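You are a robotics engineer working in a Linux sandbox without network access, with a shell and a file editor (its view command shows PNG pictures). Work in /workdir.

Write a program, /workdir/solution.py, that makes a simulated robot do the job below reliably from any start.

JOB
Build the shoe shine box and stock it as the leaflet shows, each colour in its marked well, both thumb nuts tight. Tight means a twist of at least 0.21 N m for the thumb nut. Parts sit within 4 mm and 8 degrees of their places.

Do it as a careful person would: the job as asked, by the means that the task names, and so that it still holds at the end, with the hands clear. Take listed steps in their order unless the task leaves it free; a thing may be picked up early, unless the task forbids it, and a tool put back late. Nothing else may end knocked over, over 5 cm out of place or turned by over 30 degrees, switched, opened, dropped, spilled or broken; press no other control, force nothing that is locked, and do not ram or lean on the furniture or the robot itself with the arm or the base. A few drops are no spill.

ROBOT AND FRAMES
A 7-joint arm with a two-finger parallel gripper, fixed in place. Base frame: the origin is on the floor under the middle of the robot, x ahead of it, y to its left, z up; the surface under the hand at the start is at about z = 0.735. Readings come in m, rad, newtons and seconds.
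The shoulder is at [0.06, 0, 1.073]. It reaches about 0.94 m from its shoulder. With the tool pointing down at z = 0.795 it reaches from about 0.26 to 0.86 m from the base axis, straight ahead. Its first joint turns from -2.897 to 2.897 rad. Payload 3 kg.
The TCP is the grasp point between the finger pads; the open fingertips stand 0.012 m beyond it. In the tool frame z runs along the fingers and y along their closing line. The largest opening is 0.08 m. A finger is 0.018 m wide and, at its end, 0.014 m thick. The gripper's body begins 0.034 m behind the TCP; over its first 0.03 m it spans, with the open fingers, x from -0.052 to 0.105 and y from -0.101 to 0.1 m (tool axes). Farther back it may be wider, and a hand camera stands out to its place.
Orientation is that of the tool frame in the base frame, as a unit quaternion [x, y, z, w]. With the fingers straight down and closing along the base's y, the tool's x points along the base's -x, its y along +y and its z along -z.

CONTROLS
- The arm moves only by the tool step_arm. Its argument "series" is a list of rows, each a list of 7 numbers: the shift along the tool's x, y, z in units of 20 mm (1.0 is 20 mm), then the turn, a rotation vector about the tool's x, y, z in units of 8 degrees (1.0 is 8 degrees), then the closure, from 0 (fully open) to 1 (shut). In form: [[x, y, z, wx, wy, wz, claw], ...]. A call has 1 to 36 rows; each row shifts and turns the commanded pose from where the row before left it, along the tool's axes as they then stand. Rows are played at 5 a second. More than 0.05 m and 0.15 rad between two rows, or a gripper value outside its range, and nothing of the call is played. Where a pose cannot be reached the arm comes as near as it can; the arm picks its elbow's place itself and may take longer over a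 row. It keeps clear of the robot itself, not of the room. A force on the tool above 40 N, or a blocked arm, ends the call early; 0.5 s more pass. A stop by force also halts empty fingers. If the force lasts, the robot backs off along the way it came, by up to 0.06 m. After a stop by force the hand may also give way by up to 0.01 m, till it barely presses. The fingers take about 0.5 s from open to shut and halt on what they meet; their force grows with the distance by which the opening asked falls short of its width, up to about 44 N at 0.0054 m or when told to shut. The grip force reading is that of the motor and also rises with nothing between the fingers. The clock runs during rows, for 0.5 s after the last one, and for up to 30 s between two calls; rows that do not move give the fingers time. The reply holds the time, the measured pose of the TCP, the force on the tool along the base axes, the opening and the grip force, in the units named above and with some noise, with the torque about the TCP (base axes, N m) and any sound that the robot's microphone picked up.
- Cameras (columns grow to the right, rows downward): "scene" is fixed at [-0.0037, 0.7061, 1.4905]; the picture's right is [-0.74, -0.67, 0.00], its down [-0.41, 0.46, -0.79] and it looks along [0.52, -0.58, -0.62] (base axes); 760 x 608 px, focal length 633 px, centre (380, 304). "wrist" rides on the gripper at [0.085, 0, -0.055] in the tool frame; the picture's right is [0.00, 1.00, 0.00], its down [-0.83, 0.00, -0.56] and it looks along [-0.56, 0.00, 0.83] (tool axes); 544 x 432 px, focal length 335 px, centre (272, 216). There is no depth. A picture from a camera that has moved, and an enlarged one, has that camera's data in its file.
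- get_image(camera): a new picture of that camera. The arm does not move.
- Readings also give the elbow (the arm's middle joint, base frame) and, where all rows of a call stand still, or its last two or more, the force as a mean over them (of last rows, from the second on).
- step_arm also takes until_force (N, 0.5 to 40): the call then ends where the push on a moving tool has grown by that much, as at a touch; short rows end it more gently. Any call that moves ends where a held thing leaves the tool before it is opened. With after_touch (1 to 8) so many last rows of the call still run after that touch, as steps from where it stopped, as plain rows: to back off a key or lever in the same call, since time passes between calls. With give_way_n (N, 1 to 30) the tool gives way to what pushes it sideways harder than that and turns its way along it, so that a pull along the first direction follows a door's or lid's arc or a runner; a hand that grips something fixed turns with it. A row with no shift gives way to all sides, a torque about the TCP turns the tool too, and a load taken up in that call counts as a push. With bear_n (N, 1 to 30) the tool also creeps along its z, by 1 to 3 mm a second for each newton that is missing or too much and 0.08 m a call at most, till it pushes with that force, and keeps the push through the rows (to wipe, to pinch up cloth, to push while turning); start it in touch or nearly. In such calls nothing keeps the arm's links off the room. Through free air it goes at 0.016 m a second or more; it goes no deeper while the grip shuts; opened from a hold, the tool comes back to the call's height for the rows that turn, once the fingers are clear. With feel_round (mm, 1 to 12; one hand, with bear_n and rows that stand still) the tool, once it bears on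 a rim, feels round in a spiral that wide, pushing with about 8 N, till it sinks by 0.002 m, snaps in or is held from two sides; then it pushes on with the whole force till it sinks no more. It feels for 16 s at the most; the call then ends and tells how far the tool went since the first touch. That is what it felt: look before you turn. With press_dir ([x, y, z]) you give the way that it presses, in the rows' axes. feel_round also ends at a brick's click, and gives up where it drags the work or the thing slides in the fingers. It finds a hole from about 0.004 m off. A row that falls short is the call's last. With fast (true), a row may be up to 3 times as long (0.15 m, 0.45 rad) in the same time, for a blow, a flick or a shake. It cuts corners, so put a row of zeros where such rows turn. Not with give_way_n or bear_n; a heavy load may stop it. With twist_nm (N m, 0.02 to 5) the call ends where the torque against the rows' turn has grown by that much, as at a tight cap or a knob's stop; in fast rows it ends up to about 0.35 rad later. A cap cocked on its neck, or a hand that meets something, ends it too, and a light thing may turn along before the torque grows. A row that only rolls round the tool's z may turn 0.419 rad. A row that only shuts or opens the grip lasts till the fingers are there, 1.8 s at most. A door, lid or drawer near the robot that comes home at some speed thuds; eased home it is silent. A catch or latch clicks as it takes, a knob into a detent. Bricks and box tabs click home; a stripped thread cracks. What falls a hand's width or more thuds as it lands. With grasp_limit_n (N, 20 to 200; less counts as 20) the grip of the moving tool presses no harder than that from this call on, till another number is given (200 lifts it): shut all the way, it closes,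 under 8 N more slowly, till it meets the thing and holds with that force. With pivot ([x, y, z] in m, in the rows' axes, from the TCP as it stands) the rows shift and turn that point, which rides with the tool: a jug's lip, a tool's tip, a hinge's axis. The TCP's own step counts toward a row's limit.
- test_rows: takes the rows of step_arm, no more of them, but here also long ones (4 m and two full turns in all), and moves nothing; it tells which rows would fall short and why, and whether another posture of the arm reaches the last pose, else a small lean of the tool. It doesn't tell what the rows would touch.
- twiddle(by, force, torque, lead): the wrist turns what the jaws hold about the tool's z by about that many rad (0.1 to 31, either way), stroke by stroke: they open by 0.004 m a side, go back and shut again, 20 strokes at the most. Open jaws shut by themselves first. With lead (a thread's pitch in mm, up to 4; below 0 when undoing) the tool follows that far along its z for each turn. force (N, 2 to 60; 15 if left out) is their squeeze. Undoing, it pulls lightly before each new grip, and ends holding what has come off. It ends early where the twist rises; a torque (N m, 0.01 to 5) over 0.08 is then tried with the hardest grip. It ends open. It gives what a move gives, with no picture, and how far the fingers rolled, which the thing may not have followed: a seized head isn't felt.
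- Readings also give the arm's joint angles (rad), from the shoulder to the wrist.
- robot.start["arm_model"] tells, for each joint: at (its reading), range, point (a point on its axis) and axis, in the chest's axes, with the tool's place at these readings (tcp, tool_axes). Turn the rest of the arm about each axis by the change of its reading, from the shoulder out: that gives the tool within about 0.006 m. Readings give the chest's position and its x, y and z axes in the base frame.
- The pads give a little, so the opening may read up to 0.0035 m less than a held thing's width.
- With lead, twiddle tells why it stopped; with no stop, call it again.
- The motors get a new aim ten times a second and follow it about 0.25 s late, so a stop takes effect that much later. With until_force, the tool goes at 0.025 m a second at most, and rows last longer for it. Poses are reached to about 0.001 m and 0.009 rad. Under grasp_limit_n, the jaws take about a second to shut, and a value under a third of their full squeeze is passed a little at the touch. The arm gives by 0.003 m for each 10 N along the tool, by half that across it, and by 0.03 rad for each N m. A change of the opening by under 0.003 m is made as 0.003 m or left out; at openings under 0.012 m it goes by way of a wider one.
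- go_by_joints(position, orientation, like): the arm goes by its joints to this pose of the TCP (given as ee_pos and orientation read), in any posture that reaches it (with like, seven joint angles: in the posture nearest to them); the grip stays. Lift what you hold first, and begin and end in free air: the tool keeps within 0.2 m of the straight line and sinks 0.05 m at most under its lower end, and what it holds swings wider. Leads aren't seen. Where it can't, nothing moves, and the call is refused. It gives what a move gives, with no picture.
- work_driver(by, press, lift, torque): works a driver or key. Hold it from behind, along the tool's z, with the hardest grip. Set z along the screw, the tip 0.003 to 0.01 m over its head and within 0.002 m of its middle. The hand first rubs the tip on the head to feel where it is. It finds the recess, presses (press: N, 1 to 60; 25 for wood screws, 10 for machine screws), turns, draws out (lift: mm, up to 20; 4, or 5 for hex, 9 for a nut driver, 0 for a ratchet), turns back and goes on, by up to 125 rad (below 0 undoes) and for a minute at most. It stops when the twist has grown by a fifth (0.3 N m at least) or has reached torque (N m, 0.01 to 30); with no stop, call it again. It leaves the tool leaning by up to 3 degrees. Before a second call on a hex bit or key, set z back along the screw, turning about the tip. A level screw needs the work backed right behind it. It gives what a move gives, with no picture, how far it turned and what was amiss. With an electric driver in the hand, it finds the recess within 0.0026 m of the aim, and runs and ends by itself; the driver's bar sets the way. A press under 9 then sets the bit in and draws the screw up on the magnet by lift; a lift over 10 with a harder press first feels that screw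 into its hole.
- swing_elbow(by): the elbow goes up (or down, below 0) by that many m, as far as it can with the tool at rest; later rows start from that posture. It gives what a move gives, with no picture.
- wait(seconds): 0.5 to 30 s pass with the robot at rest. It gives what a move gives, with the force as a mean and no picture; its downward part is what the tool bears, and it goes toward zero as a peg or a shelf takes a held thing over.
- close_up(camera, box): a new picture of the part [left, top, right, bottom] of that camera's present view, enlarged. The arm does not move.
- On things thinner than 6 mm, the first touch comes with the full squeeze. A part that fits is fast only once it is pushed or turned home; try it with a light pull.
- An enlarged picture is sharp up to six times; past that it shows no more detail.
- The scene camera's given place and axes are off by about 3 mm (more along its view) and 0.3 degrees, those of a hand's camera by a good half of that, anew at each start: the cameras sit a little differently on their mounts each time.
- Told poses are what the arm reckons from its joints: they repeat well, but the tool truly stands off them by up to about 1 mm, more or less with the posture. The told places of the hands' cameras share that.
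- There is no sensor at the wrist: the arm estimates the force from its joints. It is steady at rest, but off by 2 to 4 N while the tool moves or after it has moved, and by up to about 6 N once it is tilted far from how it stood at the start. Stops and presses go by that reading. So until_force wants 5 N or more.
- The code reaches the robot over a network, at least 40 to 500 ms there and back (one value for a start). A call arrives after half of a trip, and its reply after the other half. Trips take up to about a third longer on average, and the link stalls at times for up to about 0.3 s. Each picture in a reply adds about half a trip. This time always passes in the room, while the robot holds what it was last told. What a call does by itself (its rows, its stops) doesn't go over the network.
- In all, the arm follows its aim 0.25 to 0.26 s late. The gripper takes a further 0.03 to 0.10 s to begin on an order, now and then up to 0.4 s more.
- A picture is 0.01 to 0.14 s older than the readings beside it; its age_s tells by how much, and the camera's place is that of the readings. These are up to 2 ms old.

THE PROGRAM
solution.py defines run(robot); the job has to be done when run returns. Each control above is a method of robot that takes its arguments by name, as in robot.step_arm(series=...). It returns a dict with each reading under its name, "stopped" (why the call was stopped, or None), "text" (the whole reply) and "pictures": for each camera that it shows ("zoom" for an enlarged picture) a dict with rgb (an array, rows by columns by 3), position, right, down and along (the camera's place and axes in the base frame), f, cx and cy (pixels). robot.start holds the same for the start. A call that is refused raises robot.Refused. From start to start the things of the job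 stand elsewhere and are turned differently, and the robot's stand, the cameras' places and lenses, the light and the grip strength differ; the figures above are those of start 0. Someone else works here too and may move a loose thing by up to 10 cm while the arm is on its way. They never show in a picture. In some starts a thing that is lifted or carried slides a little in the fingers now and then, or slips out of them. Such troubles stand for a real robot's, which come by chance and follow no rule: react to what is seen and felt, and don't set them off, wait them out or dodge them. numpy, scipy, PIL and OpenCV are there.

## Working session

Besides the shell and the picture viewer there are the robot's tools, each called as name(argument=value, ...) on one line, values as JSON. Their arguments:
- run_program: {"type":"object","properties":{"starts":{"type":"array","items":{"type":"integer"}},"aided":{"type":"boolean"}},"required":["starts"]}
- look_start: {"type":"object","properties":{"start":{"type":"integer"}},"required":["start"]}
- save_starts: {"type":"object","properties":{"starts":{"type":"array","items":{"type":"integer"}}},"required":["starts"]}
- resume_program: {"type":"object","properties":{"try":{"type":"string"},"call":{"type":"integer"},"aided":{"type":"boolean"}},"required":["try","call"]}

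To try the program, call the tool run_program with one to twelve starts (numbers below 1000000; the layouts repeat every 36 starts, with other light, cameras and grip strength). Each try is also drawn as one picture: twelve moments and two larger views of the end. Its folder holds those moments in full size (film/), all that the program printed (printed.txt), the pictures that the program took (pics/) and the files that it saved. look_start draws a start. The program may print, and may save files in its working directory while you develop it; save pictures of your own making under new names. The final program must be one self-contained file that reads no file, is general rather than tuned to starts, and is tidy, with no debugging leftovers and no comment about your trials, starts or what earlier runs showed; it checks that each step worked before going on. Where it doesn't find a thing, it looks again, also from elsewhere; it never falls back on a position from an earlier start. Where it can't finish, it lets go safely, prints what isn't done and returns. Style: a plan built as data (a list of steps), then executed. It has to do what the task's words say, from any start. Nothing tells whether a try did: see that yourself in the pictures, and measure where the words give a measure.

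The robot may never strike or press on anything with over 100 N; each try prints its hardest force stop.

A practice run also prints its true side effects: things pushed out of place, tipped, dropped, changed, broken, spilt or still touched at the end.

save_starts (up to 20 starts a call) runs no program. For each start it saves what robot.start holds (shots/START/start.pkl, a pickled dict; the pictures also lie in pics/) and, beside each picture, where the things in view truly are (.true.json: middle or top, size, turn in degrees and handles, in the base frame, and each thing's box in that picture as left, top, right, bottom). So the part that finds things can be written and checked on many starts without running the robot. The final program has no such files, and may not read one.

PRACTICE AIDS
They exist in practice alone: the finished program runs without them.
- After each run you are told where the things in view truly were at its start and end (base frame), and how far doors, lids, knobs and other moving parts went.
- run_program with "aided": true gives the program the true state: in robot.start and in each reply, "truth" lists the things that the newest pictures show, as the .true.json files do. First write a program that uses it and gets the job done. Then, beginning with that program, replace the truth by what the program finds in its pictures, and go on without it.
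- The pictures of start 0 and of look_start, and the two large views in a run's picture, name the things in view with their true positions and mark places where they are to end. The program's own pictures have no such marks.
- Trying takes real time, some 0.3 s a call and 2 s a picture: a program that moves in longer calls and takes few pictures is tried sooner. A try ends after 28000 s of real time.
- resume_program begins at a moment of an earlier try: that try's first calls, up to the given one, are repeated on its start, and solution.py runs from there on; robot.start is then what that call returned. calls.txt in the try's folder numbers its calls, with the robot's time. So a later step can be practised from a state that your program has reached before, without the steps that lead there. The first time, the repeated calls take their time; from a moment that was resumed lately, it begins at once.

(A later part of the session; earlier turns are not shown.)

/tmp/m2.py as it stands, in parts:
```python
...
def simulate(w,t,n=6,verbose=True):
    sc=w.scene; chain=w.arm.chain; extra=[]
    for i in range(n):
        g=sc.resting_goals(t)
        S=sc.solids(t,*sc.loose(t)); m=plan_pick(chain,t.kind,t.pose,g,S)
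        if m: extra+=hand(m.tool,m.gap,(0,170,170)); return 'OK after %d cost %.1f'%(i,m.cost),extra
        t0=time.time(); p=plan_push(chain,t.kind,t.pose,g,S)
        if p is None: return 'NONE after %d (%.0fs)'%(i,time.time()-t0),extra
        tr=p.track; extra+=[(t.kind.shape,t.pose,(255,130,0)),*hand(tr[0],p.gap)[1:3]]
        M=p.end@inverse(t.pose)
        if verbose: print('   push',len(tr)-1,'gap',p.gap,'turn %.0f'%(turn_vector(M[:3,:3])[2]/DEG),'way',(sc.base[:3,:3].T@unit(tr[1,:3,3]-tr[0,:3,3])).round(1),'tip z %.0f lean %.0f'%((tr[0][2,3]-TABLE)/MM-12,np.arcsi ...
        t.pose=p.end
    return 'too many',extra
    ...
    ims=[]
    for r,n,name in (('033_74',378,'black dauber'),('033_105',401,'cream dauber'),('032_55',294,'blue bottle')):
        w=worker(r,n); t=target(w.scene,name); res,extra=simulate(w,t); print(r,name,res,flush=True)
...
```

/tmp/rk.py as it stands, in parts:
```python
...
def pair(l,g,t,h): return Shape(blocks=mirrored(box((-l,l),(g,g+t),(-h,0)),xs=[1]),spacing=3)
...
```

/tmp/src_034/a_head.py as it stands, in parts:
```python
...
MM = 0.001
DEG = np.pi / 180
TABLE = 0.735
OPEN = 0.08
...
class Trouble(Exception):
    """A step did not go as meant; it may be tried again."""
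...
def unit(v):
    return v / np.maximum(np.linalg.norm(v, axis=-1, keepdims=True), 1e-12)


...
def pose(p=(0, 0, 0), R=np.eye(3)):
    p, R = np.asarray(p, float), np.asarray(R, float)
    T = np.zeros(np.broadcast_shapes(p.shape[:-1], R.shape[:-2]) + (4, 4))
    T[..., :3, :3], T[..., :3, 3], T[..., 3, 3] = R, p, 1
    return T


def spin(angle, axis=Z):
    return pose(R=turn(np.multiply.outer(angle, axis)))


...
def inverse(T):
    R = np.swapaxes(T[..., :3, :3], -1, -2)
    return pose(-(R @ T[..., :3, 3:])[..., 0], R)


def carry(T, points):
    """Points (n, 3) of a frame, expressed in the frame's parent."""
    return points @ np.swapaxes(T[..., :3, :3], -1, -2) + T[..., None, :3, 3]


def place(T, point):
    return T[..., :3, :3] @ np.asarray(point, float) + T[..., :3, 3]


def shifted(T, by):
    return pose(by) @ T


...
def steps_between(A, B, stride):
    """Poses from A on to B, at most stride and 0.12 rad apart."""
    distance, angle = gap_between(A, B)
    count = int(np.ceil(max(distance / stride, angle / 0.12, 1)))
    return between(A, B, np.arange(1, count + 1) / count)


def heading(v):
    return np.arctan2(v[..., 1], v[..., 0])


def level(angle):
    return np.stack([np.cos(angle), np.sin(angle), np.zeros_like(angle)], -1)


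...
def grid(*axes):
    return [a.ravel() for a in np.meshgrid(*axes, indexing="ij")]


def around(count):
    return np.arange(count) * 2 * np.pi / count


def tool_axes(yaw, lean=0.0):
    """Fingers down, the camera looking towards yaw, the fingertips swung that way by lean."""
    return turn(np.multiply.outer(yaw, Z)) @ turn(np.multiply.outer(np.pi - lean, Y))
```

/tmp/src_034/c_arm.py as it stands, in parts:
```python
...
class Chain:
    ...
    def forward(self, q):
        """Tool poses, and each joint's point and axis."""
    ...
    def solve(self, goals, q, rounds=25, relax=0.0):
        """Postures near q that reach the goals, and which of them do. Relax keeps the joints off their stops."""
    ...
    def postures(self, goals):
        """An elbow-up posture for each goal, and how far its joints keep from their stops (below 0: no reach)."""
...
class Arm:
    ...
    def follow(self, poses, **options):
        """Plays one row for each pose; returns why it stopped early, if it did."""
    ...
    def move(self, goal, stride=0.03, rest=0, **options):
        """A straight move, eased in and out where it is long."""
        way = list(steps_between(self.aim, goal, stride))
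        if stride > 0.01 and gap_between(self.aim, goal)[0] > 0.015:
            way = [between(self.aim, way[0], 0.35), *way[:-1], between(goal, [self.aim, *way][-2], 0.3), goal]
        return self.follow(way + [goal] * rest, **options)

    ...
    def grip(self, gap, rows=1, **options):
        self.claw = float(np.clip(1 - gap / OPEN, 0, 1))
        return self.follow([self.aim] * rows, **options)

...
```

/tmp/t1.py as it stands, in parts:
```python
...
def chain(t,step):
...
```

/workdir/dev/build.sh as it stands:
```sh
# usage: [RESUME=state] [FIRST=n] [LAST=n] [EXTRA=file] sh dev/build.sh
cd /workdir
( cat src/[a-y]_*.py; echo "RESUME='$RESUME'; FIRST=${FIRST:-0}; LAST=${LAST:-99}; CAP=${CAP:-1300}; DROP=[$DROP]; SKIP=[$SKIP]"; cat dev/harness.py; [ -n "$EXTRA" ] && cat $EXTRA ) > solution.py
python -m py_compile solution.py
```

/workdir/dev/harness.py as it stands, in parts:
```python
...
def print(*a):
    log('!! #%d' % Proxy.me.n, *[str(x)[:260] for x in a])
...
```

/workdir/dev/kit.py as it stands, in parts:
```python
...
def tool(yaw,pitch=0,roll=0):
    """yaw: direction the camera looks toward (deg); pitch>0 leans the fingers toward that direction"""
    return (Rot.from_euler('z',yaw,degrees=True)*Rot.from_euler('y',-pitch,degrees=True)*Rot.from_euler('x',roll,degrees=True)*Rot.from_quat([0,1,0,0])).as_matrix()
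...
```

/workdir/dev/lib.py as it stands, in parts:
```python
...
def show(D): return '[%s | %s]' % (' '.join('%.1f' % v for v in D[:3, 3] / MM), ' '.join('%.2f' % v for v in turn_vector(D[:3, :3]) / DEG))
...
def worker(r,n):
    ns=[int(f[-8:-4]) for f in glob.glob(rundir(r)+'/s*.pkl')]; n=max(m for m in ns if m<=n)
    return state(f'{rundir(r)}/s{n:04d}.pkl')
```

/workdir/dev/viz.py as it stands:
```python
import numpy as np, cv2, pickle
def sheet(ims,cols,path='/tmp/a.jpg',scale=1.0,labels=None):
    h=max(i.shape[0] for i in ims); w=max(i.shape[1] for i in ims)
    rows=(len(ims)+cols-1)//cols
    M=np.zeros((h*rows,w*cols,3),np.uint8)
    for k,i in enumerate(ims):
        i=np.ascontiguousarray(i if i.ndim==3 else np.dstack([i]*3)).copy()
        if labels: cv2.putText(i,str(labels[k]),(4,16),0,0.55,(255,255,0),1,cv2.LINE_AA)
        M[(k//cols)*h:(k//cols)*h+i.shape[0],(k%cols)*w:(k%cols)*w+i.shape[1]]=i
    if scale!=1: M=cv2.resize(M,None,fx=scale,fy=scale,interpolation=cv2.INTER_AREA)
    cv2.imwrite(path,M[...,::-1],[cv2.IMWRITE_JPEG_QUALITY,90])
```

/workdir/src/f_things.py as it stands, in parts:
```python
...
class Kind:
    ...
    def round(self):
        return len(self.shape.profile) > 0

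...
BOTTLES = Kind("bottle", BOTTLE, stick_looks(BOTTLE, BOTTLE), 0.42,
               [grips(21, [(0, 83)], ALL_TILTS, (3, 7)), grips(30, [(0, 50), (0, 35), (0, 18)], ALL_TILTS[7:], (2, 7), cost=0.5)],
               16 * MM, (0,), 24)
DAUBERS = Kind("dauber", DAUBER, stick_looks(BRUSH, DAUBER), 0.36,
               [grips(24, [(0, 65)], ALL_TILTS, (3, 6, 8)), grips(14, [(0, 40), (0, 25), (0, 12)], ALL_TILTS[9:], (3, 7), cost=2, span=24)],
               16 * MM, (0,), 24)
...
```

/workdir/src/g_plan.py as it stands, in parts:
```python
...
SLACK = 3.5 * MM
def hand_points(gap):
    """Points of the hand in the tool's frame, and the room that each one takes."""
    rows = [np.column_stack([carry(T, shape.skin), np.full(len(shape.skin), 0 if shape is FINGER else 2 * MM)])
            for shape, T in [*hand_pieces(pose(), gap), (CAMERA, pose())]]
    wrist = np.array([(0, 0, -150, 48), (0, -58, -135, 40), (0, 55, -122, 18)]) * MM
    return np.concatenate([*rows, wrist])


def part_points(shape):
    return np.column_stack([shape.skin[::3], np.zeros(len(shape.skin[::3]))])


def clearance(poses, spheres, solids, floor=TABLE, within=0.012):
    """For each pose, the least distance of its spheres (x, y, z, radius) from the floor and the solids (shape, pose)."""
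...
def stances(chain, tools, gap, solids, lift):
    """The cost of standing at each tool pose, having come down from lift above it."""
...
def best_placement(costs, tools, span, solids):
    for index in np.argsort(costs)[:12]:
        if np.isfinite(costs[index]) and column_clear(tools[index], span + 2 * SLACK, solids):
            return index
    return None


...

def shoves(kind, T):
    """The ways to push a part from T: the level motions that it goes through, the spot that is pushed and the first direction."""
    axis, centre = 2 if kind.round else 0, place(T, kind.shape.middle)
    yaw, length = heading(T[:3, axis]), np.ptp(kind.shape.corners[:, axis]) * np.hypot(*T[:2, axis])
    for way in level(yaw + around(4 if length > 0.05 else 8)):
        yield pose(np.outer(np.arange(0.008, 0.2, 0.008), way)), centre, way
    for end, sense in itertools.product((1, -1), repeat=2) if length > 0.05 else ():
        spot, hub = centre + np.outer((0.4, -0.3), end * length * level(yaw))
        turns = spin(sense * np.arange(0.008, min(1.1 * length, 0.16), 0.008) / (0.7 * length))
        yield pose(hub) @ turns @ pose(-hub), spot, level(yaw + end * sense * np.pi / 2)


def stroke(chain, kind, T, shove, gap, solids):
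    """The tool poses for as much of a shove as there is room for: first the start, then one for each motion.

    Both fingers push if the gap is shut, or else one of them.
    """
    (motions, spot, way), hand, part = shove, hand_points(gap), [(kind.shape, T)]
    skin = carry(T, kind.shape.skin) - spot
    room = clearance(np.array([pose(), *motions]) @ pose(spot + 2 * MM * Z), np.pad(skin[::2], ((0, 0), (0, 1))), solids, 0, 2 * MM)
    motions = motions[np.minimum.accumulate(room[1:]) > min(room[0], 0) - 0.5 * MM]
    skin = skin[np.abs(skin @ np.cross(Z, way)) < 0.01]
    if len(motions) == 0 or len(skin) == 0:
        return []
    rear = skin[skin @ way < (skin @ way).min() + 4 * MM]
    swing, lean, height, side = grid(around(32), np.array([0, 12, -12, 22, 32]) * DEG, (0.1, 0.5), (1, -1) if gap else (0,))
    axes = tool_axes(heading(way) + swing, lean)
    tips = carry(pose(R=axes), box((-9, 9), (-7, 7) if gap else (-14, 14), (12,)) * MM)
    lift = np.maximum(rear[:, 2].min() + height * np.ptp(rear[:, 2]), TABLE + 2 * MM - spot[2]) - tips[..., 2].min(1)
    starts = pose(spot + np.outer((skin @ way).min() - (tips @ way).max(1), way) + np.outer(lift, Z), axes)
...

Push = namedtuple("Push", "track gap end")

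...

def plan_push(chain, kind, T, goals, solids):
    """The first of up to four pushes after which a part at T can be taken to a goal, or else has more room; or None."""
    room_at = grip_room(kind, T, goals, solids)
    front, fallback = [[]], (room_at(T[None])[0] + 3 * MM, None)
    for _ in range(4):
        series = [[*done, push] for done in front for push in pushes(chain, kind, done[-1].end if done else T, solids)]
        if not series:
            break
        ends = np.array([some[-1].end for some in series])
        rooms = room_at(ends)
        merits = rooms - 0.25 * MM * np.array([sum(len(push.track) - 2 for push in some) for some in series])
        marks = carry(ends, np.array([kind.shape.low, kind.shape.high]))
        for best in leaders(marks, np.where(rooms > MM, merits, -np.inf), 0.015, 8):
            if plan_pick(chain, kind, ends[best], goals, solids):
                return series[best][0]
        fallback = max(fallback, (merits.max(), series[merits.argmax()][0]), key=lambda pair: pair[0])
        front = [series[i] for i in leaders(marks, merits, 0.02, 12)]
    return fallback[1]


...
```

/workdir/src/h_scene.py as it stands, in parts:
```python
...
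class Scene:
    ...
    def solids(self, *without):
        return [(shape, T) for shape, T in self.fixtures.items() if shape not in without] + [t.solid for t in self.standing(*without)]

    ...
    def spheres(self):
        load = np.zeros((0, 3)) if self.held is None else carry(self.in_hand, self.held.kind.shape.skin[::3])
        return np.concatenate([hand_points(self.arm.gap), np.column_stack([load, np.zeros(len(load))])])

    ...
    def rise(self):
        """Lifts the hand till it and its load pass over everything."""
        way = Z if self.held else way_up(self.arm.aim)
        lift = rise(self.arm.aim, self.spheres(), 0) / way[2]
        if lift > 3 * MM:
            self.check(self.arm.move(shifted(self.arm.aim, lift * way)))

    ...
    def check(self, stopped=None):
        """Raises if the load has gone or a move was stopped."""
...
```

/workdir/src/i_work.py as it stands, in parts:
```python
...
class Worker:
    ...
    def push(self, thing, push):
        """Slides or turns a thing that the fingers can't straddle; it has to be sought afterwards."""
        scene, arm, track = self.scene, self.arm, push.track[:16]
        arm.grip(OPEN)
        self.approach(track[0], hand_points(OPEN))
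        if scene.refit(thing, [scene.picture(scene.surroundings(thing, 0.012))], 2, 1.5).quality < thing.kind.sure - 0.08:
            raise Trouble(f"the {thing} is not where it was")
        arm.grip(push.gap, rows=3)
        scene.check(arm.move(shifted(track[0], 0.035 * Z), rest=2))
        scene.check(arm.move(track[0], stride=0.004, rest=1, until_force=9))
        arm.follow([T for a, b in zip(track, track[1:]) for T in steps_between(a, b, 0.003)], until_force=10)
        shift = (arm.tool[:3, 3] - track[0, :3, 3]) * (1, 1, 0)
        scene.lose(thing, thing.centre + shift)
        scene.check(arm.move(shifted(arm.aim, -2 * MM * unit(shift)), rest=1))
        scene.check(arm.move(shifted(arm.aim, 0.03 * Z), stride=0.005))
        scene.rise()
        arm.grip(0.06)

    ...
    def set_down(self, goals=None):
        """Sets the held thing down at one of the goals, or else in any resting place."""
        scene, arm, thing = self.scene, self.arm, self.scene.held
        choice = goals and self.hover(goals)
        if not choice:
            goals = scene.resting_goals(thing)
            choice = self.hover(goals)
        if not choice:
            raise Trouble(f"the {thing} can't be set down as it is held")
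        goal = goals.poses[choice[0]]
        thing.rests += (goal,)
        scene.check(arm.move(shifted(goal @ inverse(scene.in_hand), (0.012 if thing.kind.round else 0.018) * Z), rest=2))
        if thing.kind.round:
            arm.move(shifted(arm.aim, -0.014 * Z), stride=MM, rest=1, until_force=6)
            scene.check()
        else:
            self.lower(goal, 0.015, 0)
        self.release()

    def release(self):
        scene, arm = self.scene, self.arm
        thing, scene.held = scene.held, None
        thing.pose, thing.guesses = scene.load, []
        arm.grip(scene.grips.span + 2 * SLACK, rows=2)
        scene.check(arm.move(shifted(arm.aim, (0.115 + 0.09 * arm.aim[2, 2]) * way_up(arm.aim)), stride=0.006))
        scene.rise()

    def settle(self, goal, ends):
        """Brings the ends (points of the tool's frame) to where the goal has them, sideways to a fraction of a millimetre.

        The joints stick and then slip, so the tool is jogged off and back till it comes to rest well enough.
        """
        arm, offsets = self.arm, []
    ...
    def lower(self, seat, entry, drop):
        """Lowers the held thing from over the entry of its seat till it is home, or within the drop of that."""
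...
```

```bash
cd /workdir; ls -d runs/03[4-9]*; for d in runs/03[45]*; do echo == $d; grep '^!\|STEP\|^left\|resumed\|Error\|  T #' $d/log.txt | cut -c1-190; done
```

```text
runs/034_start13
runs/035_start55
== runs/034_start13
resumed 0.0
STEP 10  the far side panel, cleats inward call 48 cpu 2
!  #54 take red side panel cost 1.0 gap 22 hold [24.0 0.0 46.0 | 0.00 -0.00 0.00] tool z [-0. -0. -1.]
   T #63 held red side panel in tool [23.9  2.5 19.6], believed [24.  3. 20.] tilt 0
STEP 11  the near side panel, cleats inward call 86 cpu 5
!  #95 take red side panel cost 20.2 gap 66 hold [70.0 -14.7 26.0 | -25.15 113.44 -113.44] tool z [ 0.29  0.3  -0.91]
   T #104 held red side panel in tool [-57.   -0.2  44.5], believed [-56.    0.   45.6] tilt 90
!! #105 set down red side panel
!! #107 the near side panel, cleats inward: there is no clear way for the arm
STEP 11  the near side panel, cleats inward call 108 cpu 15
!! #110 set down red side panel
   T #120 held red side panel in tool [-55.4   0.3  45.3], believed [-57.5  -0.1  45.1] tilt 90
   T #121 held red side panel in tool [-50.4   0.3  42.8], believed [-57.5  -0.1  45.1] tilt 90
   T #122 held red side panel in tool [-43.8   0.5  38.8], believed [-57.5  -0.1  45.1] tilt 90
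   T #123 red side panel moved [0.214, 0.47, 0.896] -> [0.203, 0.48, 0.882] tilt 90 -> 90 yaw 116.0 -> 137.0 (tcp [0.2  0.48 0.95])
!! #124 the near side panel, cleats inward: it could not be put in as it was held
STEP 11  the near side panel, cleats inward call 125 cpu 15
!  #139 take red side panel cost 6.5 gap 22 hold [31.9 0.0 48.6 | 0.00 -20.00 0.00] tool z [ 0.68  0.65 -0.34]
   T #150 held red side panel in tool [37.4  3.4 10.3], believed [37.8  3.  10.3] tilt 90
left [] calls 188 cpu 24
== runs/035_start55
resumed 0.0
STEP 5 blue a bottle into its well call 220 cpu 2
!! #229 make room blue bottle
!! #229 set aside black dauber
!  #235 take black dauber cost 0.0 gap 38 hold [-0.0 0.0 68.0 | 0.00 -0.00 0.00] tool z [-0. -0. -1.]
   T #244 held black dauber in tool [ 0.6  1.4 24.4], believed [ 0.   0.  24.2] tilt 0
!! #245 set down black dauber
!! #264 make room blue bottle
!! #264 set aside cream dauber
!  #270 take cream dauber cost 0.4 gap 38 hold [-0.5 0.0 68.0 | 0.00 -10.00 0.00] tool z [ 0.15  0.09 -0.98]
   T #279 held cream dauber in tool [ 3.9  0.7 25.2], believed [ 3.7  0.  23.9] tilt 1
!! #280 set down cream dauber
!! #299 make room blue bottle
!! #299 push blue bottle gap 80 n 5 move [84.0 -46.6 0.0 | 0.00 0.01 28.63]
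   T #307 blue bottle moved [0.718, 0.445, 0.75] -> [0.736, 0.467, 0.75] tilt 90 -> 90 yaw -139.0 -> -134.0 (tcp [0.71 0.4  0.76])
!! #307 lost blue bottle near [0.74 0.47 0.75]
!! #329 make room blue bottle
!! #329 push blue bottle gap 80 n 5 move [32.0 -0.8 -0.0 | -0.00 0.00 -0.00]
   T #337 blue bottle moved [0.736, 0.467, 0.75] -> [0.759, 0.444, 0.75] tilt 90 -> 90 yaw -134.0 -> -134.0 (tcp [0.68 0.5  0.76])
!! #337 lost blue bottle near [0.76 0.44 0.75]
!! #359 make room blue bottle
!! #359 push blue bottle gap 80 n 5 move [32.0 -0.5 -0.0 | 0.00 0.00 -0.00]
   T #367 blue bottle moved [0.759, 0.444, 0.75] -> [0.782, 0.422, 0.75] tilt 90 -> 90 yaw -134.0 -> -133.0 (tcp [0.7  0.48 0.76])
!! #367 lost blue bottle near [0.79 0.42 0.75]
!! #389 make room blue bottle
!! #389 a bottle into its well: there is no way to take the blue bottle
STEP 5 blue a bottle into its well call 390 cpu 482
!! #402 make room blue bottle
!! #402 a bottle into its well: there is no way to take the blue bottle
STEP 5 blue a bottle into its well call 403 cpu 555
!! #415 make room blue bottle
!! #415 a bottle into its well: there is no way to take the blue bottle
STEP 5 blue a bottle into its well call 416 cpu 631
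!! #428 make room blue bottle
!! #428 a bottle into its well: there is no way to take the blue bottle
STEP 5 blue a bottle into its well call 429 cpu 710
!! #442 make room blue bottle
!! #442 push blue bottle gap 80 n 2 move [8.0 -0.1 -0.0 | -0.00 0.00 0.00]
   T #450 blue bottle moved [0.782, 0.422, 0.75] -> [0.788, 0.416, 0.75] tilt 90 -> 90 yaw -133.0 -> -133.0 (tcp [0.7  0.47 0.76])
!! #450 lost blue bottle near [0.79 0.41 0.75]
!! #472 make room blue bottle
!! #472 a bottle into its well: there is no way to take the blue bottle
STEP 5 blue a bottle into its well call 473 cpu 852
!! #485 make room blue bottle
!! #485 a bottle into its well: there is no way to take the blue bottle
STEP 5 blue a bottle into its well call 486 cpu 908
!! #499 make room blue bottle
!! #499 a bottle into its well: there is no way to take the blue bottle
STEP 5 blue a bottle into its well call 500 cpu 962
!! #512 make room blue bottle
!! #512 a bottle into its well: there is no way to take the blue bottle
!! #515 Not done: a bottle into its well; a dauber into its well; a dauber into its well; a dauber into its well; checking the stock; the far side panel, cleats inward; the near side panel, 
left [5] calls 515 cpu 1016
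```

```bash
cd /workdir; sed -n '/STEP 11/,$p' runs/034_start13/log.txt | cut -c1-170 | head -70; ls runs/034_start13/film | head -20
```

```text
STEP 11  the near side panel, cleats inward call 86 cpu 5
   #95 refit red side panel q0.78 n547 [-0.1 1.8 0.2 | 2.07 -0.06 -0.02] tilt 90
   #95 locate red side panel q0.78 n547 [-0.1 1.8 0.2 | 2.07 -0.06 -0.02] tilt 90
   #95 advance red side panel at [-215.7 -50.5 9.1 | -70.39 66.89 -67.34] cpu 8
!  #95 take red side panel cost 20.2 gap 66 hold [70.0 -14.7 26.0 | -25.15 113.44 -113.44] tool z [ 0.29  0.3  -0.91]
   #99 refit red side panel q0.80 n94 [-0.8 0.7 0.0 | -0.23 0.01 0.07] tilt 90
   #99 refit red side panel q0.79 n641 [-0.0 0.0 -0.0 | -0.05 0.00 -0.00] tilt 90
   #101 refit red side panel q0.77 n113 [-0.1 0.6 -0.0 | -0.06 -0.01 0.21] tilt 90
   #101 refit red side panel q0.78 n753 [-0.0 0.3 -0.0 | 0.00 0.01 0.13] tilt 90
   T #104 held red side panel in tool [-57.   -0.2  44.5], believed [-56.    0.   45.6] tilt 90
   #105 gap 51.0
!! #105 set down red side panel
   #106 load q0.69 n63 [-1.2 -1.2 0.0 | 0.00 0.06 0.26]
!! #107 the near side panel, cleats inward: there is no clear way for the arm
STEP 11  the near side panel, cleats inward call 108 cpu 15
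   #110 load q0.79 n63 [-0.0 0.0 0.0 | -0.00 0.03 -0.01]
!! #110 set down red side panel
   #111 load q0.79 n63 [-0.0 0.0 0.0 | -0.00 0.02 -0.01]
   #118 load q0.74 n63 [0.0 0.1 0.0 | 0.01 -0.00 -0.03]
   T #120 held red side panel in tool [-55.4   0.3  45.3], believed [-57.5  -0.1  45.1] tilt 90
   #120 stirred [-277.0 -195.6 157.7 | -67.08 -71.00 -67.64] force [-1.4  3.3 10.1]
   T #121 held red side panel in tool [-50.4   0.3  42.8], believed [-57.5  -0.1  45.1] tilt 90
   T #122 held red side panel in tool [-43.8   0.5  38.8], believed [-57.5  -0.1  45.1] tilt 90
   #122 release at [-277.5 -195.2 144.4 | -67.13 -70.98 -67.72] force [-2.3  2.5 14. ]
   T #123 red side panel moved [0.214, 0.47, 0.896] -> [0.203, 0.48, 0.882] tilt 90 -> 90 yaw 116.0 -> 137.0 (tcp [0.2  0.48 0.95])
!! #124 the near side panel, cleats inward: it could not be put in as it was held
STEP 11  the near side panel, cleats inward call 125 cpu 15
   #139 refit red side panel q0.31 n739 [3.1 2.6 -0.9 | 1.06 0.00 0.47] tilt 90
   #139 locate red side panel q0.70 n670 [0.9 -14.8 50.6 | -10.19 -179.58 -0.36] tilt 90
   #139 advance red side panel at [-294.5 -145.4 145.1 | 70.53 65.54 -61.91] cpu 19
!  #139 take red side panel cost 6.5 gap 22 hold [31.9 0.0 48.6 | 0.00 -20.00 0.00] tool z [ 0.68  0.65 -0.34]
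   #145 refit red side panel q0.81 n160 [1.7 0.1 -1.1 | -0.08 -0.34 0.06] tilt 90
   #145 refit red side panel q0.72 n821 [-0.0 0.0 0.0 | -0.11 -0.00 0.01] tilt 90
   #147 refit red side panel q0.75 n77 [1.8 0.3 -1.2 | 0.42 -0.35 -0.04] tilt 90
   #147 refit red side panel q0.71 n897 [-0.0 -0.0 -0.1 | 0.03 0.01 -0.01] tilt 90
   T #150 held red side panel in tool [37.4  3.4 10.3], believed [37.8  3.  10.3] tilt 90
   #151 gap 7.5
   #152 load q0.63 n55 [0.0 -0.1 -0.1 | -0.05 -0.02 0.00]
   #158 load q0.68 n55 [0.0 0.1 -0.0 | 0.00 -0.01 -0.07]
   #159 load q0.67 n55 [0.0 -0.0 -0.0 | 0.00 -0.01 -0.05]
   #159 base True q0.80 [-0.2 0.5 0.6 | 0.04 -0.07 0.18]
   #161 load q0.70 n55 [0.0 0.0 -0.0 | 0.00 -0.01 -0.03]
   #161 base True q0.76 [-0.3 0.3 -0.2 | 0.00 -0.13 -0.06]
   #174 settled [-0.1 -0.0 -0.3 | 0.21 0.03 0.10]
   #175 stirred [-0.4 -75.3 60.7 | 0.03 -0.02 -0.15] force [-1.2  1.3 -1.5]
   #177 release at [0.6 -74.5 14.0 | 0.14 -0.00 -0.26] force [-1.7  0.3  2. ]
   #182 base True q0.80 [0.6 -0.4 -0.4 | 0.08 -0.06 0.04]
   #182 refit red side panel q0.84 n111 [-0.5 0.2 -0.0 | 0.84 -0.11 0.23] tilt 1
   #182 locate red side panel q0.78 n162 [21.9 0.2 1.7 | 0.70 -0.47 0.27] tilt 1
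   #188 refit red side panel q0.74 n315 [0.1 -0.4 -0.7 | 0.36 0.02 0.20] tilt 0
   #188 locate red side panel q0.74 n315 [0.1 -0.4 -0.7 | 0.36 0.02 0.20] tilt 0
   #188 refit red side panel q0.76 n253 [0.1 -0.4 0.1 | -0.00 0.00 -0.00] tilt 0
   #188 refit red side panel q0.74 n305 [-0.1 0.4 -0.1 | 0.42 0.06 -0.01] tilt 0
   #188 locate red side panel q0.74 n305 [-0.1 0.4 -0.1 | 0.42 0.06 -0.01] tilt 0
left [] calls 188 cpu 24
00_0s.png
01_24s.png
02_44s.png
03_72s.png
04_89s.png
05_109s.png
06_133s.png
07_159s.png
08_189s.png
09_239s.png
10_281s.png
11_317s.png
```

View /workdir/runs/034_start13/film.png

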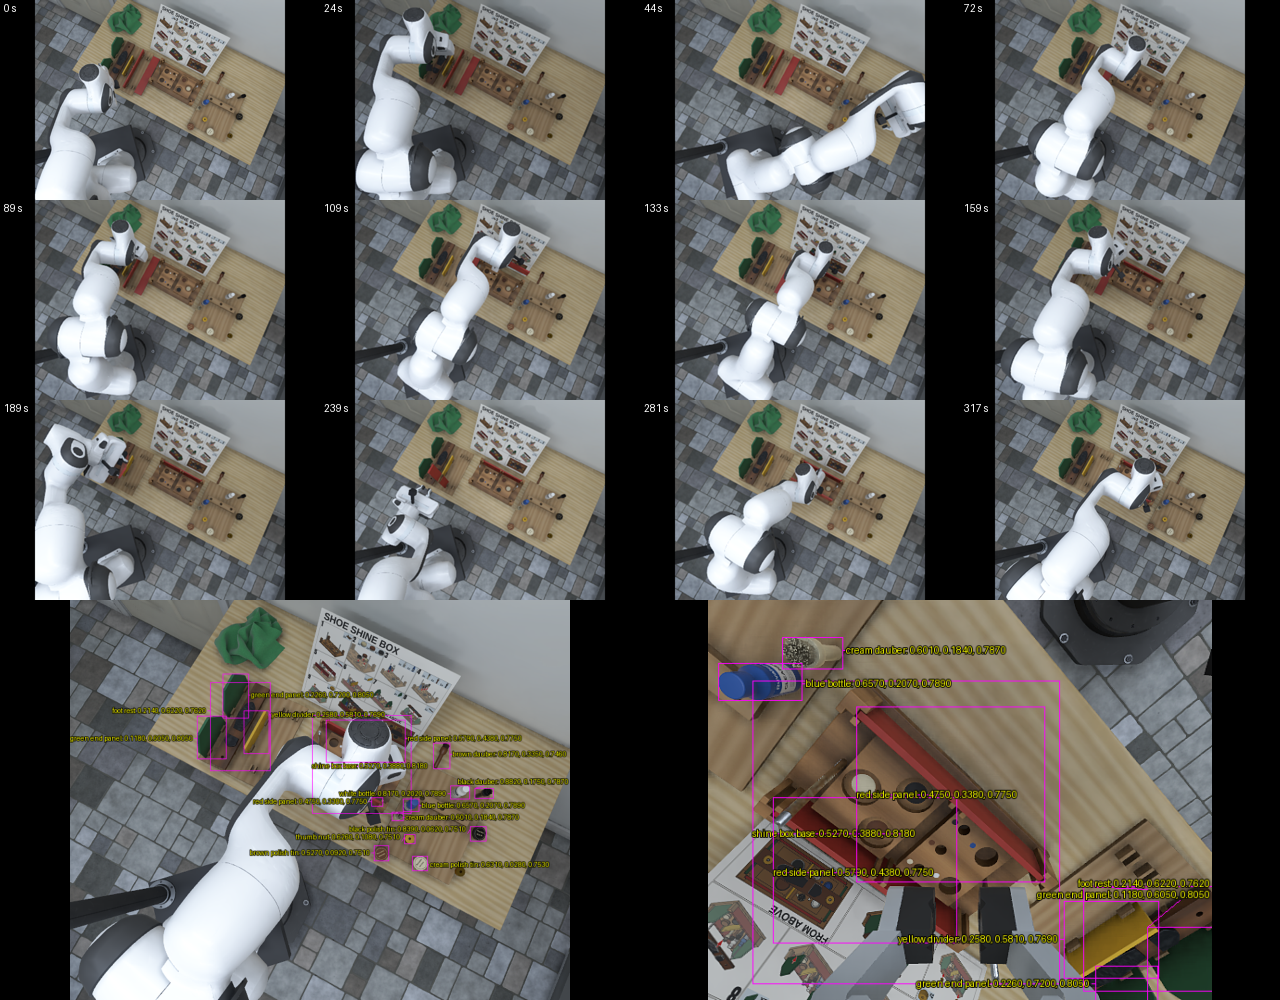

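```bash
cd /workdir; cat > /tmp/n4.py <<'E'
import sys; sys.path.insert(0,'/tmp')
from m2 import *
import lib
w=worker('034_13',107); sc=w.scene; B=inverse(sc.base); chain=w.arm.chain; t=sc.held
print(show(B@w.arm.tool), w.arm.q.round(2), [show(B@g) for g in t.guesses])
hold=inverse(sc.in_hand); tool=t.guesses[-1]@hold; sp=sc.spheres()
q,room=chain.postures(tool[None]); q,reached=chain.solve(shifted(tool,rise(tool,sp,.15+.09*tool[2,2])*Z)[None],q); print(q.round(2),reached)
start,goal=w.arm.q,q[0]
for shoulder, elbow in ((0, 0), (0.12, 0), (0.3, 0.15), (0.5, 0.4), (0.8, 0.7)):
    offset = np.array([0, -shoulder, 0, elbow, 0, 0, 0])
    stops = np.clip([start, start + offset, goal + offset, goal] if shoulder else [start, goal], chain.low + 0.02, chain.high - 0.02)
    path = np.concatenate([np.linspace(a, b, 3 + int(np.abs(b - a).max() / 0.06)) for a, b in zip(stops, stops[1:])])
    T=chain.forward(path)[0]
    print(shoulder,(clearance(T,sp,sc.solids(),sc.floor,.03)/MM).round().astype(int)[::3],(clearance(T,sp,sc.solids(),0,.03)/MM).min(), (T[::6,2,3]-TABLE).round(2))
E
python /tmp/n4.py
```

```text
[-187.0 -120.2 212.0 | -116.73 110.72 25.52] [ 1.8  -0.02 -0.81  2.6  -0.58  0.16  0.73] ['[-215.8 -50.4 8.7 | -70.32 67.00 -67.23]', '[-278.8 -143.4 145.5 | 71.32 -68.20 71.50]']
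[[ 0.91 -0.24 -0.02  2.39  1.24  1.27  1.06]] [ True]
0 [ 29  19   5 -15 -34 -51 -62 -64 -55 -34   0] 8.374240651931958 [0.21 0.22 0.23 0.26 0.3  0.37]
0.12 [29 30 30 30 30 30 15  1 -7 -6  7 30 30 30 30] 30.0 [0.21 0.26 0.27 0.29 0.32 0.37 0.44 0.4 ]
0.3 [29 30 30 30 30 30 26 11  0 -5  0 14 30 30 30 30 30] 30.0 [0.21 0.25 0.27 0.28 0.31 0.35 0.41 0.45 0.4 ]
0.5 [ 29  28  24  20  14  -3 -19 -34 -46 -53 -53 -46 -31  -7  26  30  30  30  30] 30.0 [0.21 0.22 0.22 0.23 0.25 0.29 0.33 0.4  0.42 0.4 ]
0.8 [ 29  30  30  30  30  30  30  30  30  29   5 -13 -23 -26 -20  -6  16  28  30  30  30  30] 30.0 [0.21 0.26 0.3  0.31 0.31 0.31 0.32 0.35 0.39 0.41 0.42]
```

```bash
cd /workdir; python - <<'E'
import sys; sys.path.insert(0,'/tmp'); from sub import *
sub('src/g_plan.py','((0, 0), (0.12, 0), (0.3, 0.15), (0.5, 0.4), (0.8, 0.7))','((0, 0), (0.12, 0), (0.3, 0.15), (0.3, 0), (0.5, 0.4), (0.55, 0.1), (0.8, 0.7))')
cut('src/g_plan.py','def shoves(','    skin = skin[np.abs(skin @ np.cross','''def free_motions(kind, T, motions, solids):
    """The first of the motions, as far as the part at T has room for them."""
    room = clearance(shifted(np.array([pose(), *motions]) @ T, 2 * MM * Z), part_points(kind.shape), solids, 0, 2 * MM)
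    return motions[np.minimum.accumulate(room[1:]) > min(room[0], 0) - 0.5 * MM]


def turns_about(hub, angles):
    return pose(hub) @ spin(angles) @ pose(-hub)


def shoves(kind, T):
    """The ways to push a part from T: the level motions that it goes through, the spot that is pushed and the first direction."""
    axis, centre = 2 if kind.round else 0, place(T, kind.shape.middle)
    yaw, length = heading(T[:3, axis]), np.ptp(kind.shape.corners[:, axis]) * np.hypot(*T[:2, axis])
    for way in level(yaw + around(4 if length > 0.05 else 8)):
        yield pose(np.outer(np.arange(0.008, 0.125, 0.008), way)), centre, way
    for end, sense in itertools.product((1, -1), repeat=2) if length > 0.05 and not kind.round else ():
        spot, hub = centre + np.outer((0.4, -0.3), end * length * level(yaw))
        yield turns_about(hub, sense * np.arange(0.008, 0.125, 0.008) / (0.7 * length)), spot, level(yaw + end * sense * np.pi / 2)


def stroke(chain, kind, T, shove, gap, solids):
    """The tool poses for as much of a shove as there is room for: first the start, then one for each motion.

    Both fingers push if the gap is shut, or else one of them.
    """
    (motions, spot, way), hand, part = shove, hand_points(gap), [(kind.shape, T)]
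    motions, skin = free_motions(kind, T, motions, solids), carry(T, kind.shape.skin) - spot
''')
cut('src/g_plan.py','Push = namedtuple','def plan_push','''# A push follows its track of tool poses with the fingers at a gap; on a track of one pose it shuts them instead.
Push = namedtuple("Push", "track gap end")


def squeezes(chain, kind, T, solids):
    """The turns that a lying stick, which would roll away from one finger, gets from both as they shut askew."""
    flip, lean, sink = grid((0, np.pi), np.array([0, 12, -12, 22]) * DEG, np.array([8, 3]) * MM)
    for share, angle in itertools.product((0.2, 0.35, 0.5, 0.65, 0.8), np.array([25, -25, 38, -38, 50, -50]) * DEG):
        hub, others = place(T, share * kind.shape.high[2] * Z), solids + [(kind.shape, T)]
        motions = turns_about(hub, np.linspace(0, angle, 6))
        if len(free_motions(kind, T, motions, solids)) == len(motions):
            heights = np.maximum(-sink, TABLE + 2.5 * MM - hub[2]) + (12 * np.cos(lean) + 9 * np.abs(np.sin(lean))) * MM
            tools = pose(hub + np.outer(heights, Z), tool_axes(heading(T[:3, 2]) + angle + flip, lean))
            costs = stances(chain, tools, OPEN, others, 0.19) - 100 * sink
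            best = best_placement(costs, tools, OPEN - 2 * SLACK, others)
            if best is not None:
                yield Push(tools[[best]], OPEN, motions[-1] @ T)


def pushes(chain, kind, T, solids):
    """Every push from T, of every length; an open finger is tried where the shut ones don't get far."""
    if kind in (BOTTLES, DAUBERS) and abs(T[2, 2]) < 0.4:
        yield from squeezes(chain, kind, T, solids)
    for shove in shoves(kind, T):
        track, gap = stroke(chain, kind, T, shove, 0, solids), 0
        if len(track) < 6:
            track, gap = max((track, 0), (stroke(chain, kind, T, shove, OPEN, solids), OPEN), key=lambda pair: len(pair[0]))
        yield from (Push(track[:n + 1], gap, shove[0][n - 1] @ T) for n in range(1, len(track)))


''')
sub('src/g_plan.py','sum(len(push.track) - 2 for push in some)','sum(len(push.track) for push in some)')
sub('src/g_plan.py','(room_at(T[None])[0] + 3 * MM, None)','(room_at(T[None])[0] + 2 * MM, None)')
sub('src/i_work.py','self.scene, self.arm, push.track[:16]','self.scene, self.arm, push.track')
sub('src/i_work.py','''        arm.follow([T for a, b in zip(track, track[1:]) for T in steps_between(a, b, 0.003)], until_force=10)
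''','''        arm.follow([T for a, b in zip(track, track[1:]) for T in steps_between(a, b, 0.003)], until_force=10)
        for gap in (0.06, 0.045, 0, OPEN) if len(track) == 1 else ():
            arm.grip(gap, rows=3)
''')
sub('src/i_work.py','''            scene.check()
        else:
            self.lower(goal, 0.015, 0)
        self.release()
''','''            scene.check()
        elif abs(goal[2, 0]) > 0.9:
            self.peck(goal[:3, 1])
        else:
            self.lower(goal, 0.015, 0)
        self.release()

    def peck(self, sideways):
        """Tries spots side by side till the end of the held panel finds the gap between the rack's jaws, and lowers it in."""
        arm, above = self.arm, self.arm.aim
        for start in shifted(above, np.outer(np.array([0, 1, -1, 2, -2, 3, -3, 4, -4]) * 1.4 * MM, sideways)):
            self.scene.check(arm.move(shifted(start, 2 * MM * Z), rest=1))
            if not arm.move(shifted(start, -0.011 * Z), stride=MM, rest=1, until_force=6):
                arm.move(shifted(start, -0.018 * Z), stride=1.5 * MM, rest=1, until_force=6)
                return self.scene.check()
            self.scene.check(arm.move(shifted(start, 2 * MM * Z)))
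        raise Trouble(f"the {self.scene.held} does not go into the rack")
''')
sub('/tmp/m2.py',"unit(tr[1,:3,3]-tr[0,:3,3])","unit(tr[-1,:3,3]-tr[0,:3,3])")
sub('/tmp/m2.py',"('032_55',294,'blue bottle')):","('032_55',294,'blue bottle'),('035_55',329,'blue bottle')):")
E
export OMP_NUM_THREADS=1 OPENBLAS_NUM_THREADS=1; time python /tmp/m2.py
```

```text
   push 2 gap 0.08 turn 0 way [ 0.2 -1.   0. ] tip z 13 lean -12 13sTraceback (most recent call last):
  File "<stdin>", line 93, in <module>
  File "/tmp/sub.py", line 3, in sub
    s=open(path).read()
      ~~~~^^^^^^
FileNotFoundError: [Errno 2] No such file or directory: '/workdir//tmp/m2.py'
Traceback (most recent call last):
  File "/tmp/m2.py", line 20, in <module>
    w=worker(r,n); t=target(w.scene,name); res,extra=simulate(w,t); print(r,name,res,flush=True)
                                                     ~~~~~~~~^^^^^
  File "/tmp/m2.py", line 14, in simulate
    if verbose: print('   push',len(tr)-1,'gap',p.gap,'turn %.0f'%(turn_vector(M[:3,:3])[2]/DEG),'way',(sc.base[:3,:3].T@unit(tr[1,:3,3]-tr[0,:3,3])).round(1),'tip z %.0f lean %.0f'%((tr[0][2,3]-TABLE)/MM-12,np.arcsin(tr[0][2,0])/DEG),'%.0fs'%(time.time()-t0),flush=True)
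                                                                                                                              ~~^^^^^^^^
IndexError: index 1 is out of bounds for axis 0 with size 1

real	0m18.256s
user	0m18.070s
sys	0m0.149s
```

View /tmp/a.jpg

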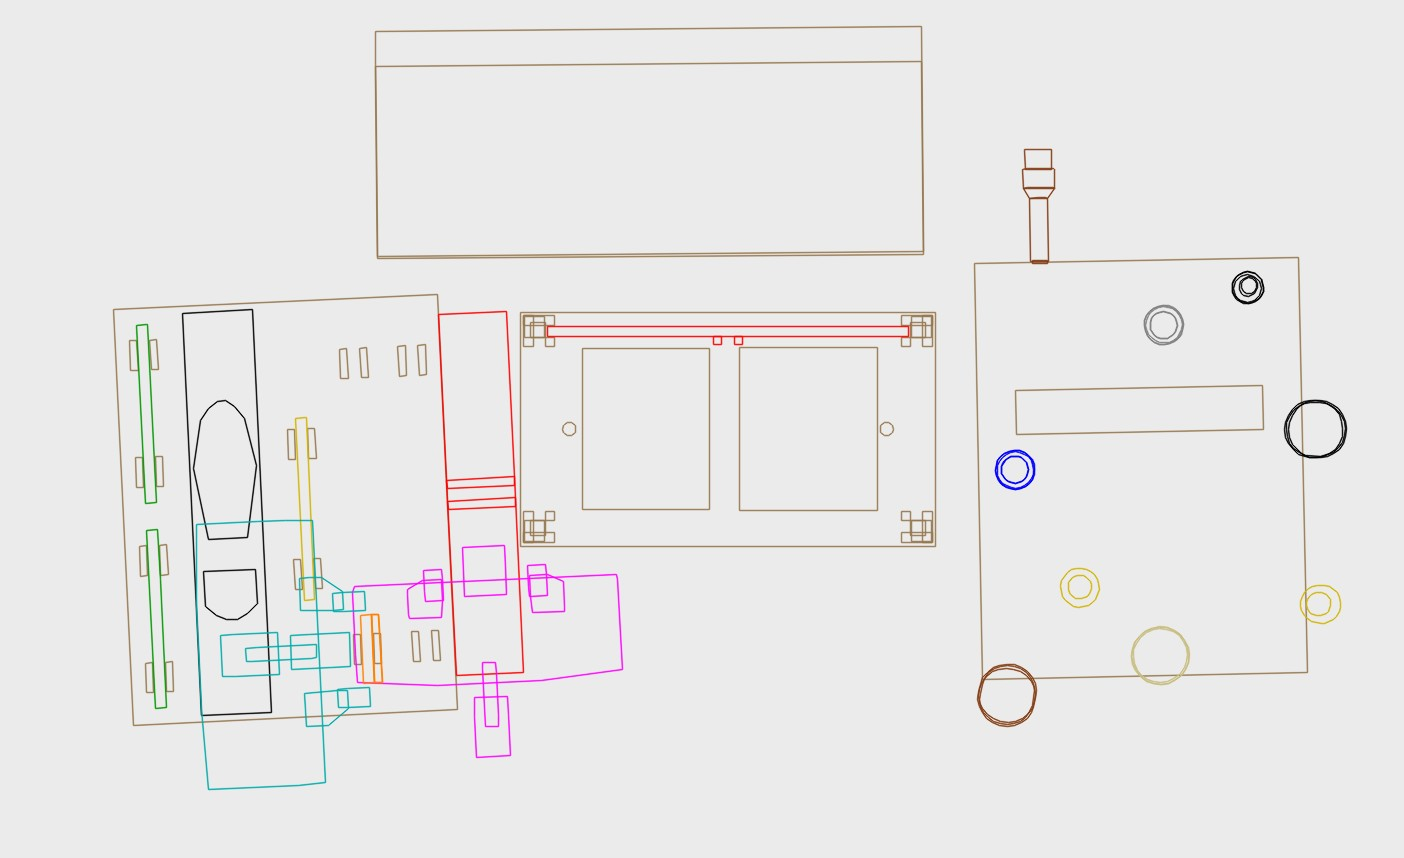

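```bash
cd /workdir; sed -i "s/unit(tr\[1,:3,3\]-tr\[0,:3,3\])/unit(tr[-1,:3,3]-tr[0,:3,3])/; s/('032_55',294,'blue bottle')):/('032_55',294,'blue bottle'),('035_55',329,'blue bottle')):/" /tmp/m2.py
export OMP_NUM_THREADS=1 OPENBLAS_NUM_THREADS=1; time python /tmp/m2.py
```

```text
   push 2 gap 0.08 turn 0 way [ 0.2 -1.   0. ] tip z 13 lean -12 13s
   push 0 gap 0.08 turn 50 way [0. 0. 0.] tip z 5 lean -0 2s
033_74 black dauber OK after 2 cost 10.1
   push 1 gap 0.08 turn 0 way [-0.2 -1.   0. ] tip z 13 lean -12 9s
   push 0 gap 0.08 turn -50 way [0. 0. 0.] tip z 11 lean -12 3s
033_105 cream dauber OK after 2 cost 12.0
   push 10 gap 0.08 turn 0 way [-1.   0.1  0. ] tip z 16 lean -0 34s
   push 2 gap 0.08 turn 0 way [-0.1 -1.   0. ] tip z 17 lean -12 20s
   push 0 gap 0.08 turn -50 way [0. 0. 0.] tip z 12 lean -0 3s
032_55 blue bottle OK after 3 cost 12.9
   push 7 gap 0.08 turn 0 way [ 1. -0. -0.] tip z 15 lean -0 7s
035_55 blue bottle NONE after 1 (6s)
real	1m45.971s
user	1m43.887s
sys	0m0.449s
```

View /tmp/a.jpg

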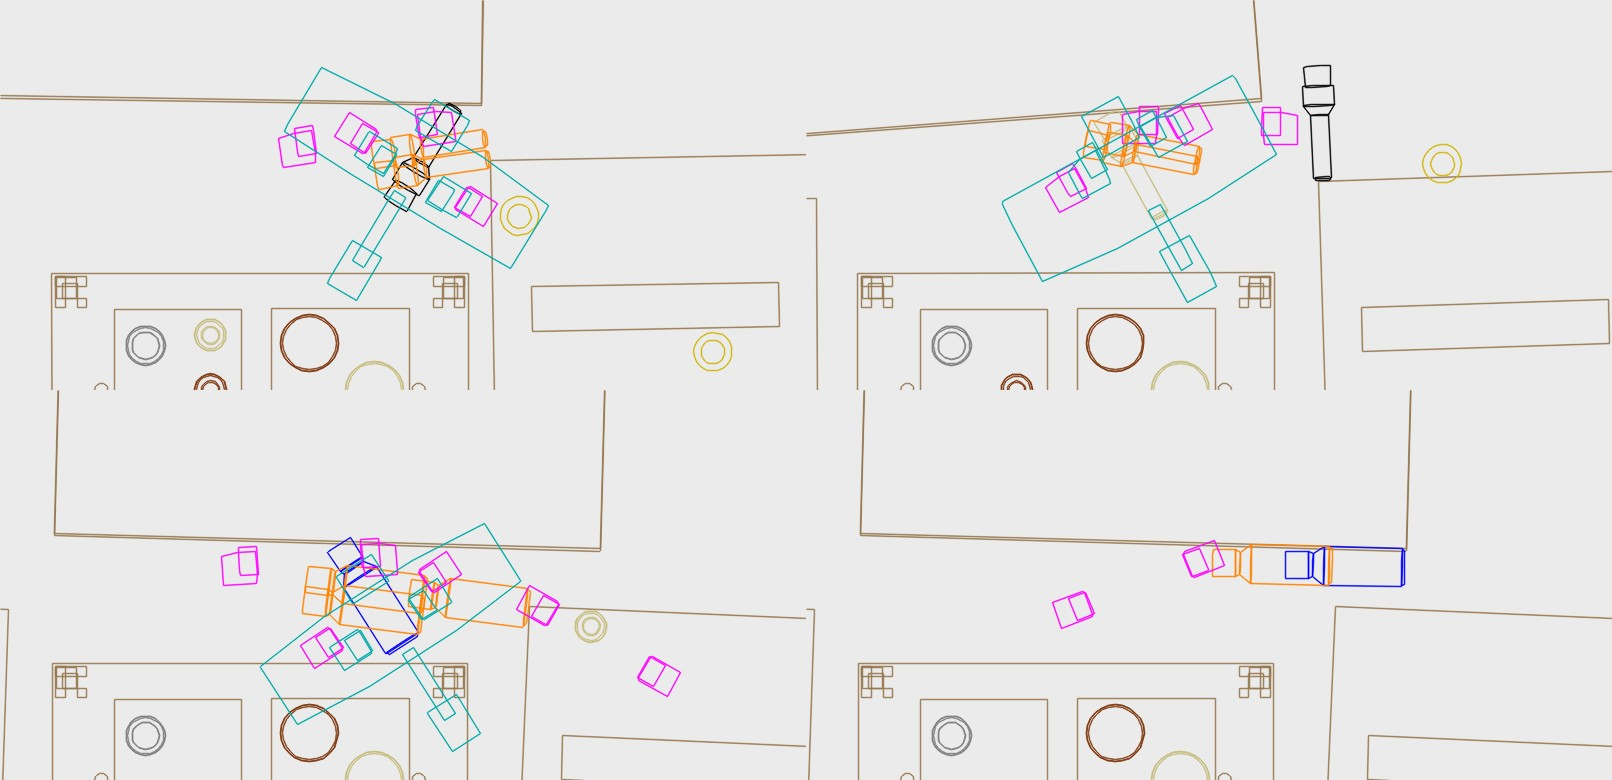

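```bash
cd /workdir; RESUME="035:55:299:0:6 033:74:378:0:12 033:105:401:0:9 034:13:85:10:12 033:78:154:0:5" CAP=620 sh dev/build.sh; ls runs/034_start13/s*.pkl | tr '\n' ' '
```

```text
runs/034_start13/s0047.pkl runs/034_start13/s0085.pkl runs/034_start13/s0107.pkl runs/034_start13/s0124.pkl runs/034_start13/s0188.pkl 
```

resume_program(try="035_start55", call=299, aided=true)

```text
start 55: the program ran to its end; ended at 940 s after 134 calls; force stops 0; side effects: none; picture: runs/036_start55/film.png
truly, at the start (base frame, m): shine box base middle [0.507, 0.452, 0.818], turned -43.0 degrees; green end panel middle [0.122, 0.669, 0.805], turned 45.0 degrees; red side panel middle [0.29, 0.615, 0.769], turned 45.0 degrees; green end panel middle [0.233, 0.782, 0.805], turned 45.0 degrees; red side panel middle [0.322, 0.583, 0.769], turned 45.0 degrees; yellow divider middle [0.262, 0.643, 0.769], turned 45.0 degrees; foot rest middle [0.219, 0.685, 0.762], turned 45.0 degrees; black polish tin middle [0.768, 0.122, 0.753], turned 106.0 degrees; black dauber middle [0.647, 0.276, 0.787], turned -15.0 degrees; brown polish tin middle [0.605, 0.132, 0.753], turned -117.0 degrees; brown dauber middle [0.719, 0.199, 0.787], turned 137.0 degrees; cream polish tin middle [0.89, 0.206, 0.753], turned 11.0 degrees; cream dauber middle [0.774, 0.367, 0.787], turned 48.0 degrees; blue bottle middle [0.718, 0.445, 0.75], turned -139.0 degrees; white bottle middle [0.687, 0.139, 0.789], turned 30.0 degrees; thumb nut middle [0.628, 0.062, 0.744], turned 80.0 degrees
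truly, at the end (base frame, m): shine box base middle [0.507, 0.452, 0.818], turned -43.0 degrees; green end panel middle [0.122, 0.669, 0.805], turned 45.0 degrees; red side panel middle [0.29, 0.615, 0.769], turned 45.0 degrees; green end panel middle [0.233, 0.782, 0.805], turned 45.0 degrees; red side panel middle [0.322, 0.583, 0.769], turned 45.0 degrees; yellow divider middle [0.262, 0.643, 0.769], turned 45.0 degrees; foot rest middle [0.219, 0.685, 0.762], turned 45.0 degrees; black polish tin middle [0.511, 0.401, 0.773], turned 21.0 degrees; black dauber middle [0.589, 0.163, 0.787], turned -11.0 degrees; brown polish tin middle [0.558, 0.452, 0.773], turned -70.0 degrees; brown dauber middle [0.719, 0.199, 0.787], turned 137.0 degrees; cream polish tin middle [0.571, 0.393, 0.773], turned -77.0 degrees; cream dauber middle [0.643, 0.256, 0.787], turned 107.0 degrees; blue bottle middle [0.676, 0.513, 0.75], turned -151.0 degrees; white bottle middle [0.465, 0.537, 0.795], turned 27.0 degrees; thumb nut middle [0.628, 0.062, 0.744], turned 80.0 degrees
left [5] calls 433 cpu 613
```

```bash
cd /workdir; for d in runs/036*; do echo == $d; grep '^!\|STEP\|^left\|resumed\|Error\|  T #' $d/log.txt | cut -c1-170; done
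```

```text
== runs/036_start55
resumed 0.02100000000000002
STEP 5 blue a bottle into its well call 300 cpu 2
!! #309 make room blue bottle
!! #309 push blue bottle gap 80 n 11 move [-79.3 10.4 0.0 | 0.00 0.00 -0.00]
   T #317 blue bottle moved [0.718, 0.445, 0.75] -> [0.676, 0.513, 0.75] tilt 90 -> 90 yaw -139.0 -> -151.0 (tcp [0.72 0.42 0.76])
!! #317 lost blue bottle near [0.67 0.51 0.75]
!! #339 make room blue bottle
!! #339 a bottle into its well: there is no way to take the blue bottle
STEP 5 blue a bottle into its well call 340 cpu 155
!! #352 make room blue bottle
!! #352 a bottle into its well: there is no way to take the blue bottle
STEP 5 blue a bottle into its well call 353 cpu 216
!! #365 make room blue bottle
!! #365 a bottle into its well: there is no way to take the blue bottle
STEP 5 blue a bottle into its well call 366 cpu 277
!! #378 make room blue bottle
!! #378 a bottle into its well: there is no way to take the blue bottle
STEP 5 blue a bottle into its well call 379 cpu 339
!! #391 make room blue bottle
!! #391 a bottle into its well: there is no way to take the blue bottle
STEP 5 blue a bottle into its well call 392 cpu 403
!! #404 make room blue bottle
!! #404 a bottle into its well: there is no way to take the blue bottle
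STEP 5 blue a bottle into its well call 405 cpu 472
!! #417 make room blue bottle
!! #417 a bottle into its well: there is no way to take the blue bottle
STEP 5 blue a bottle into its well call 418 cpu 542
!! #430 make room blue bottle
!! #430 a bottle into its well: there is no way to take the blue bottle
!! #433 Not done: a bottle into its well; a dauber into its well; a dauber into its well; a dauber into its well; checking the stock; the far side panel, cleats inward; t
left [5] calls 433 cpu 613
```

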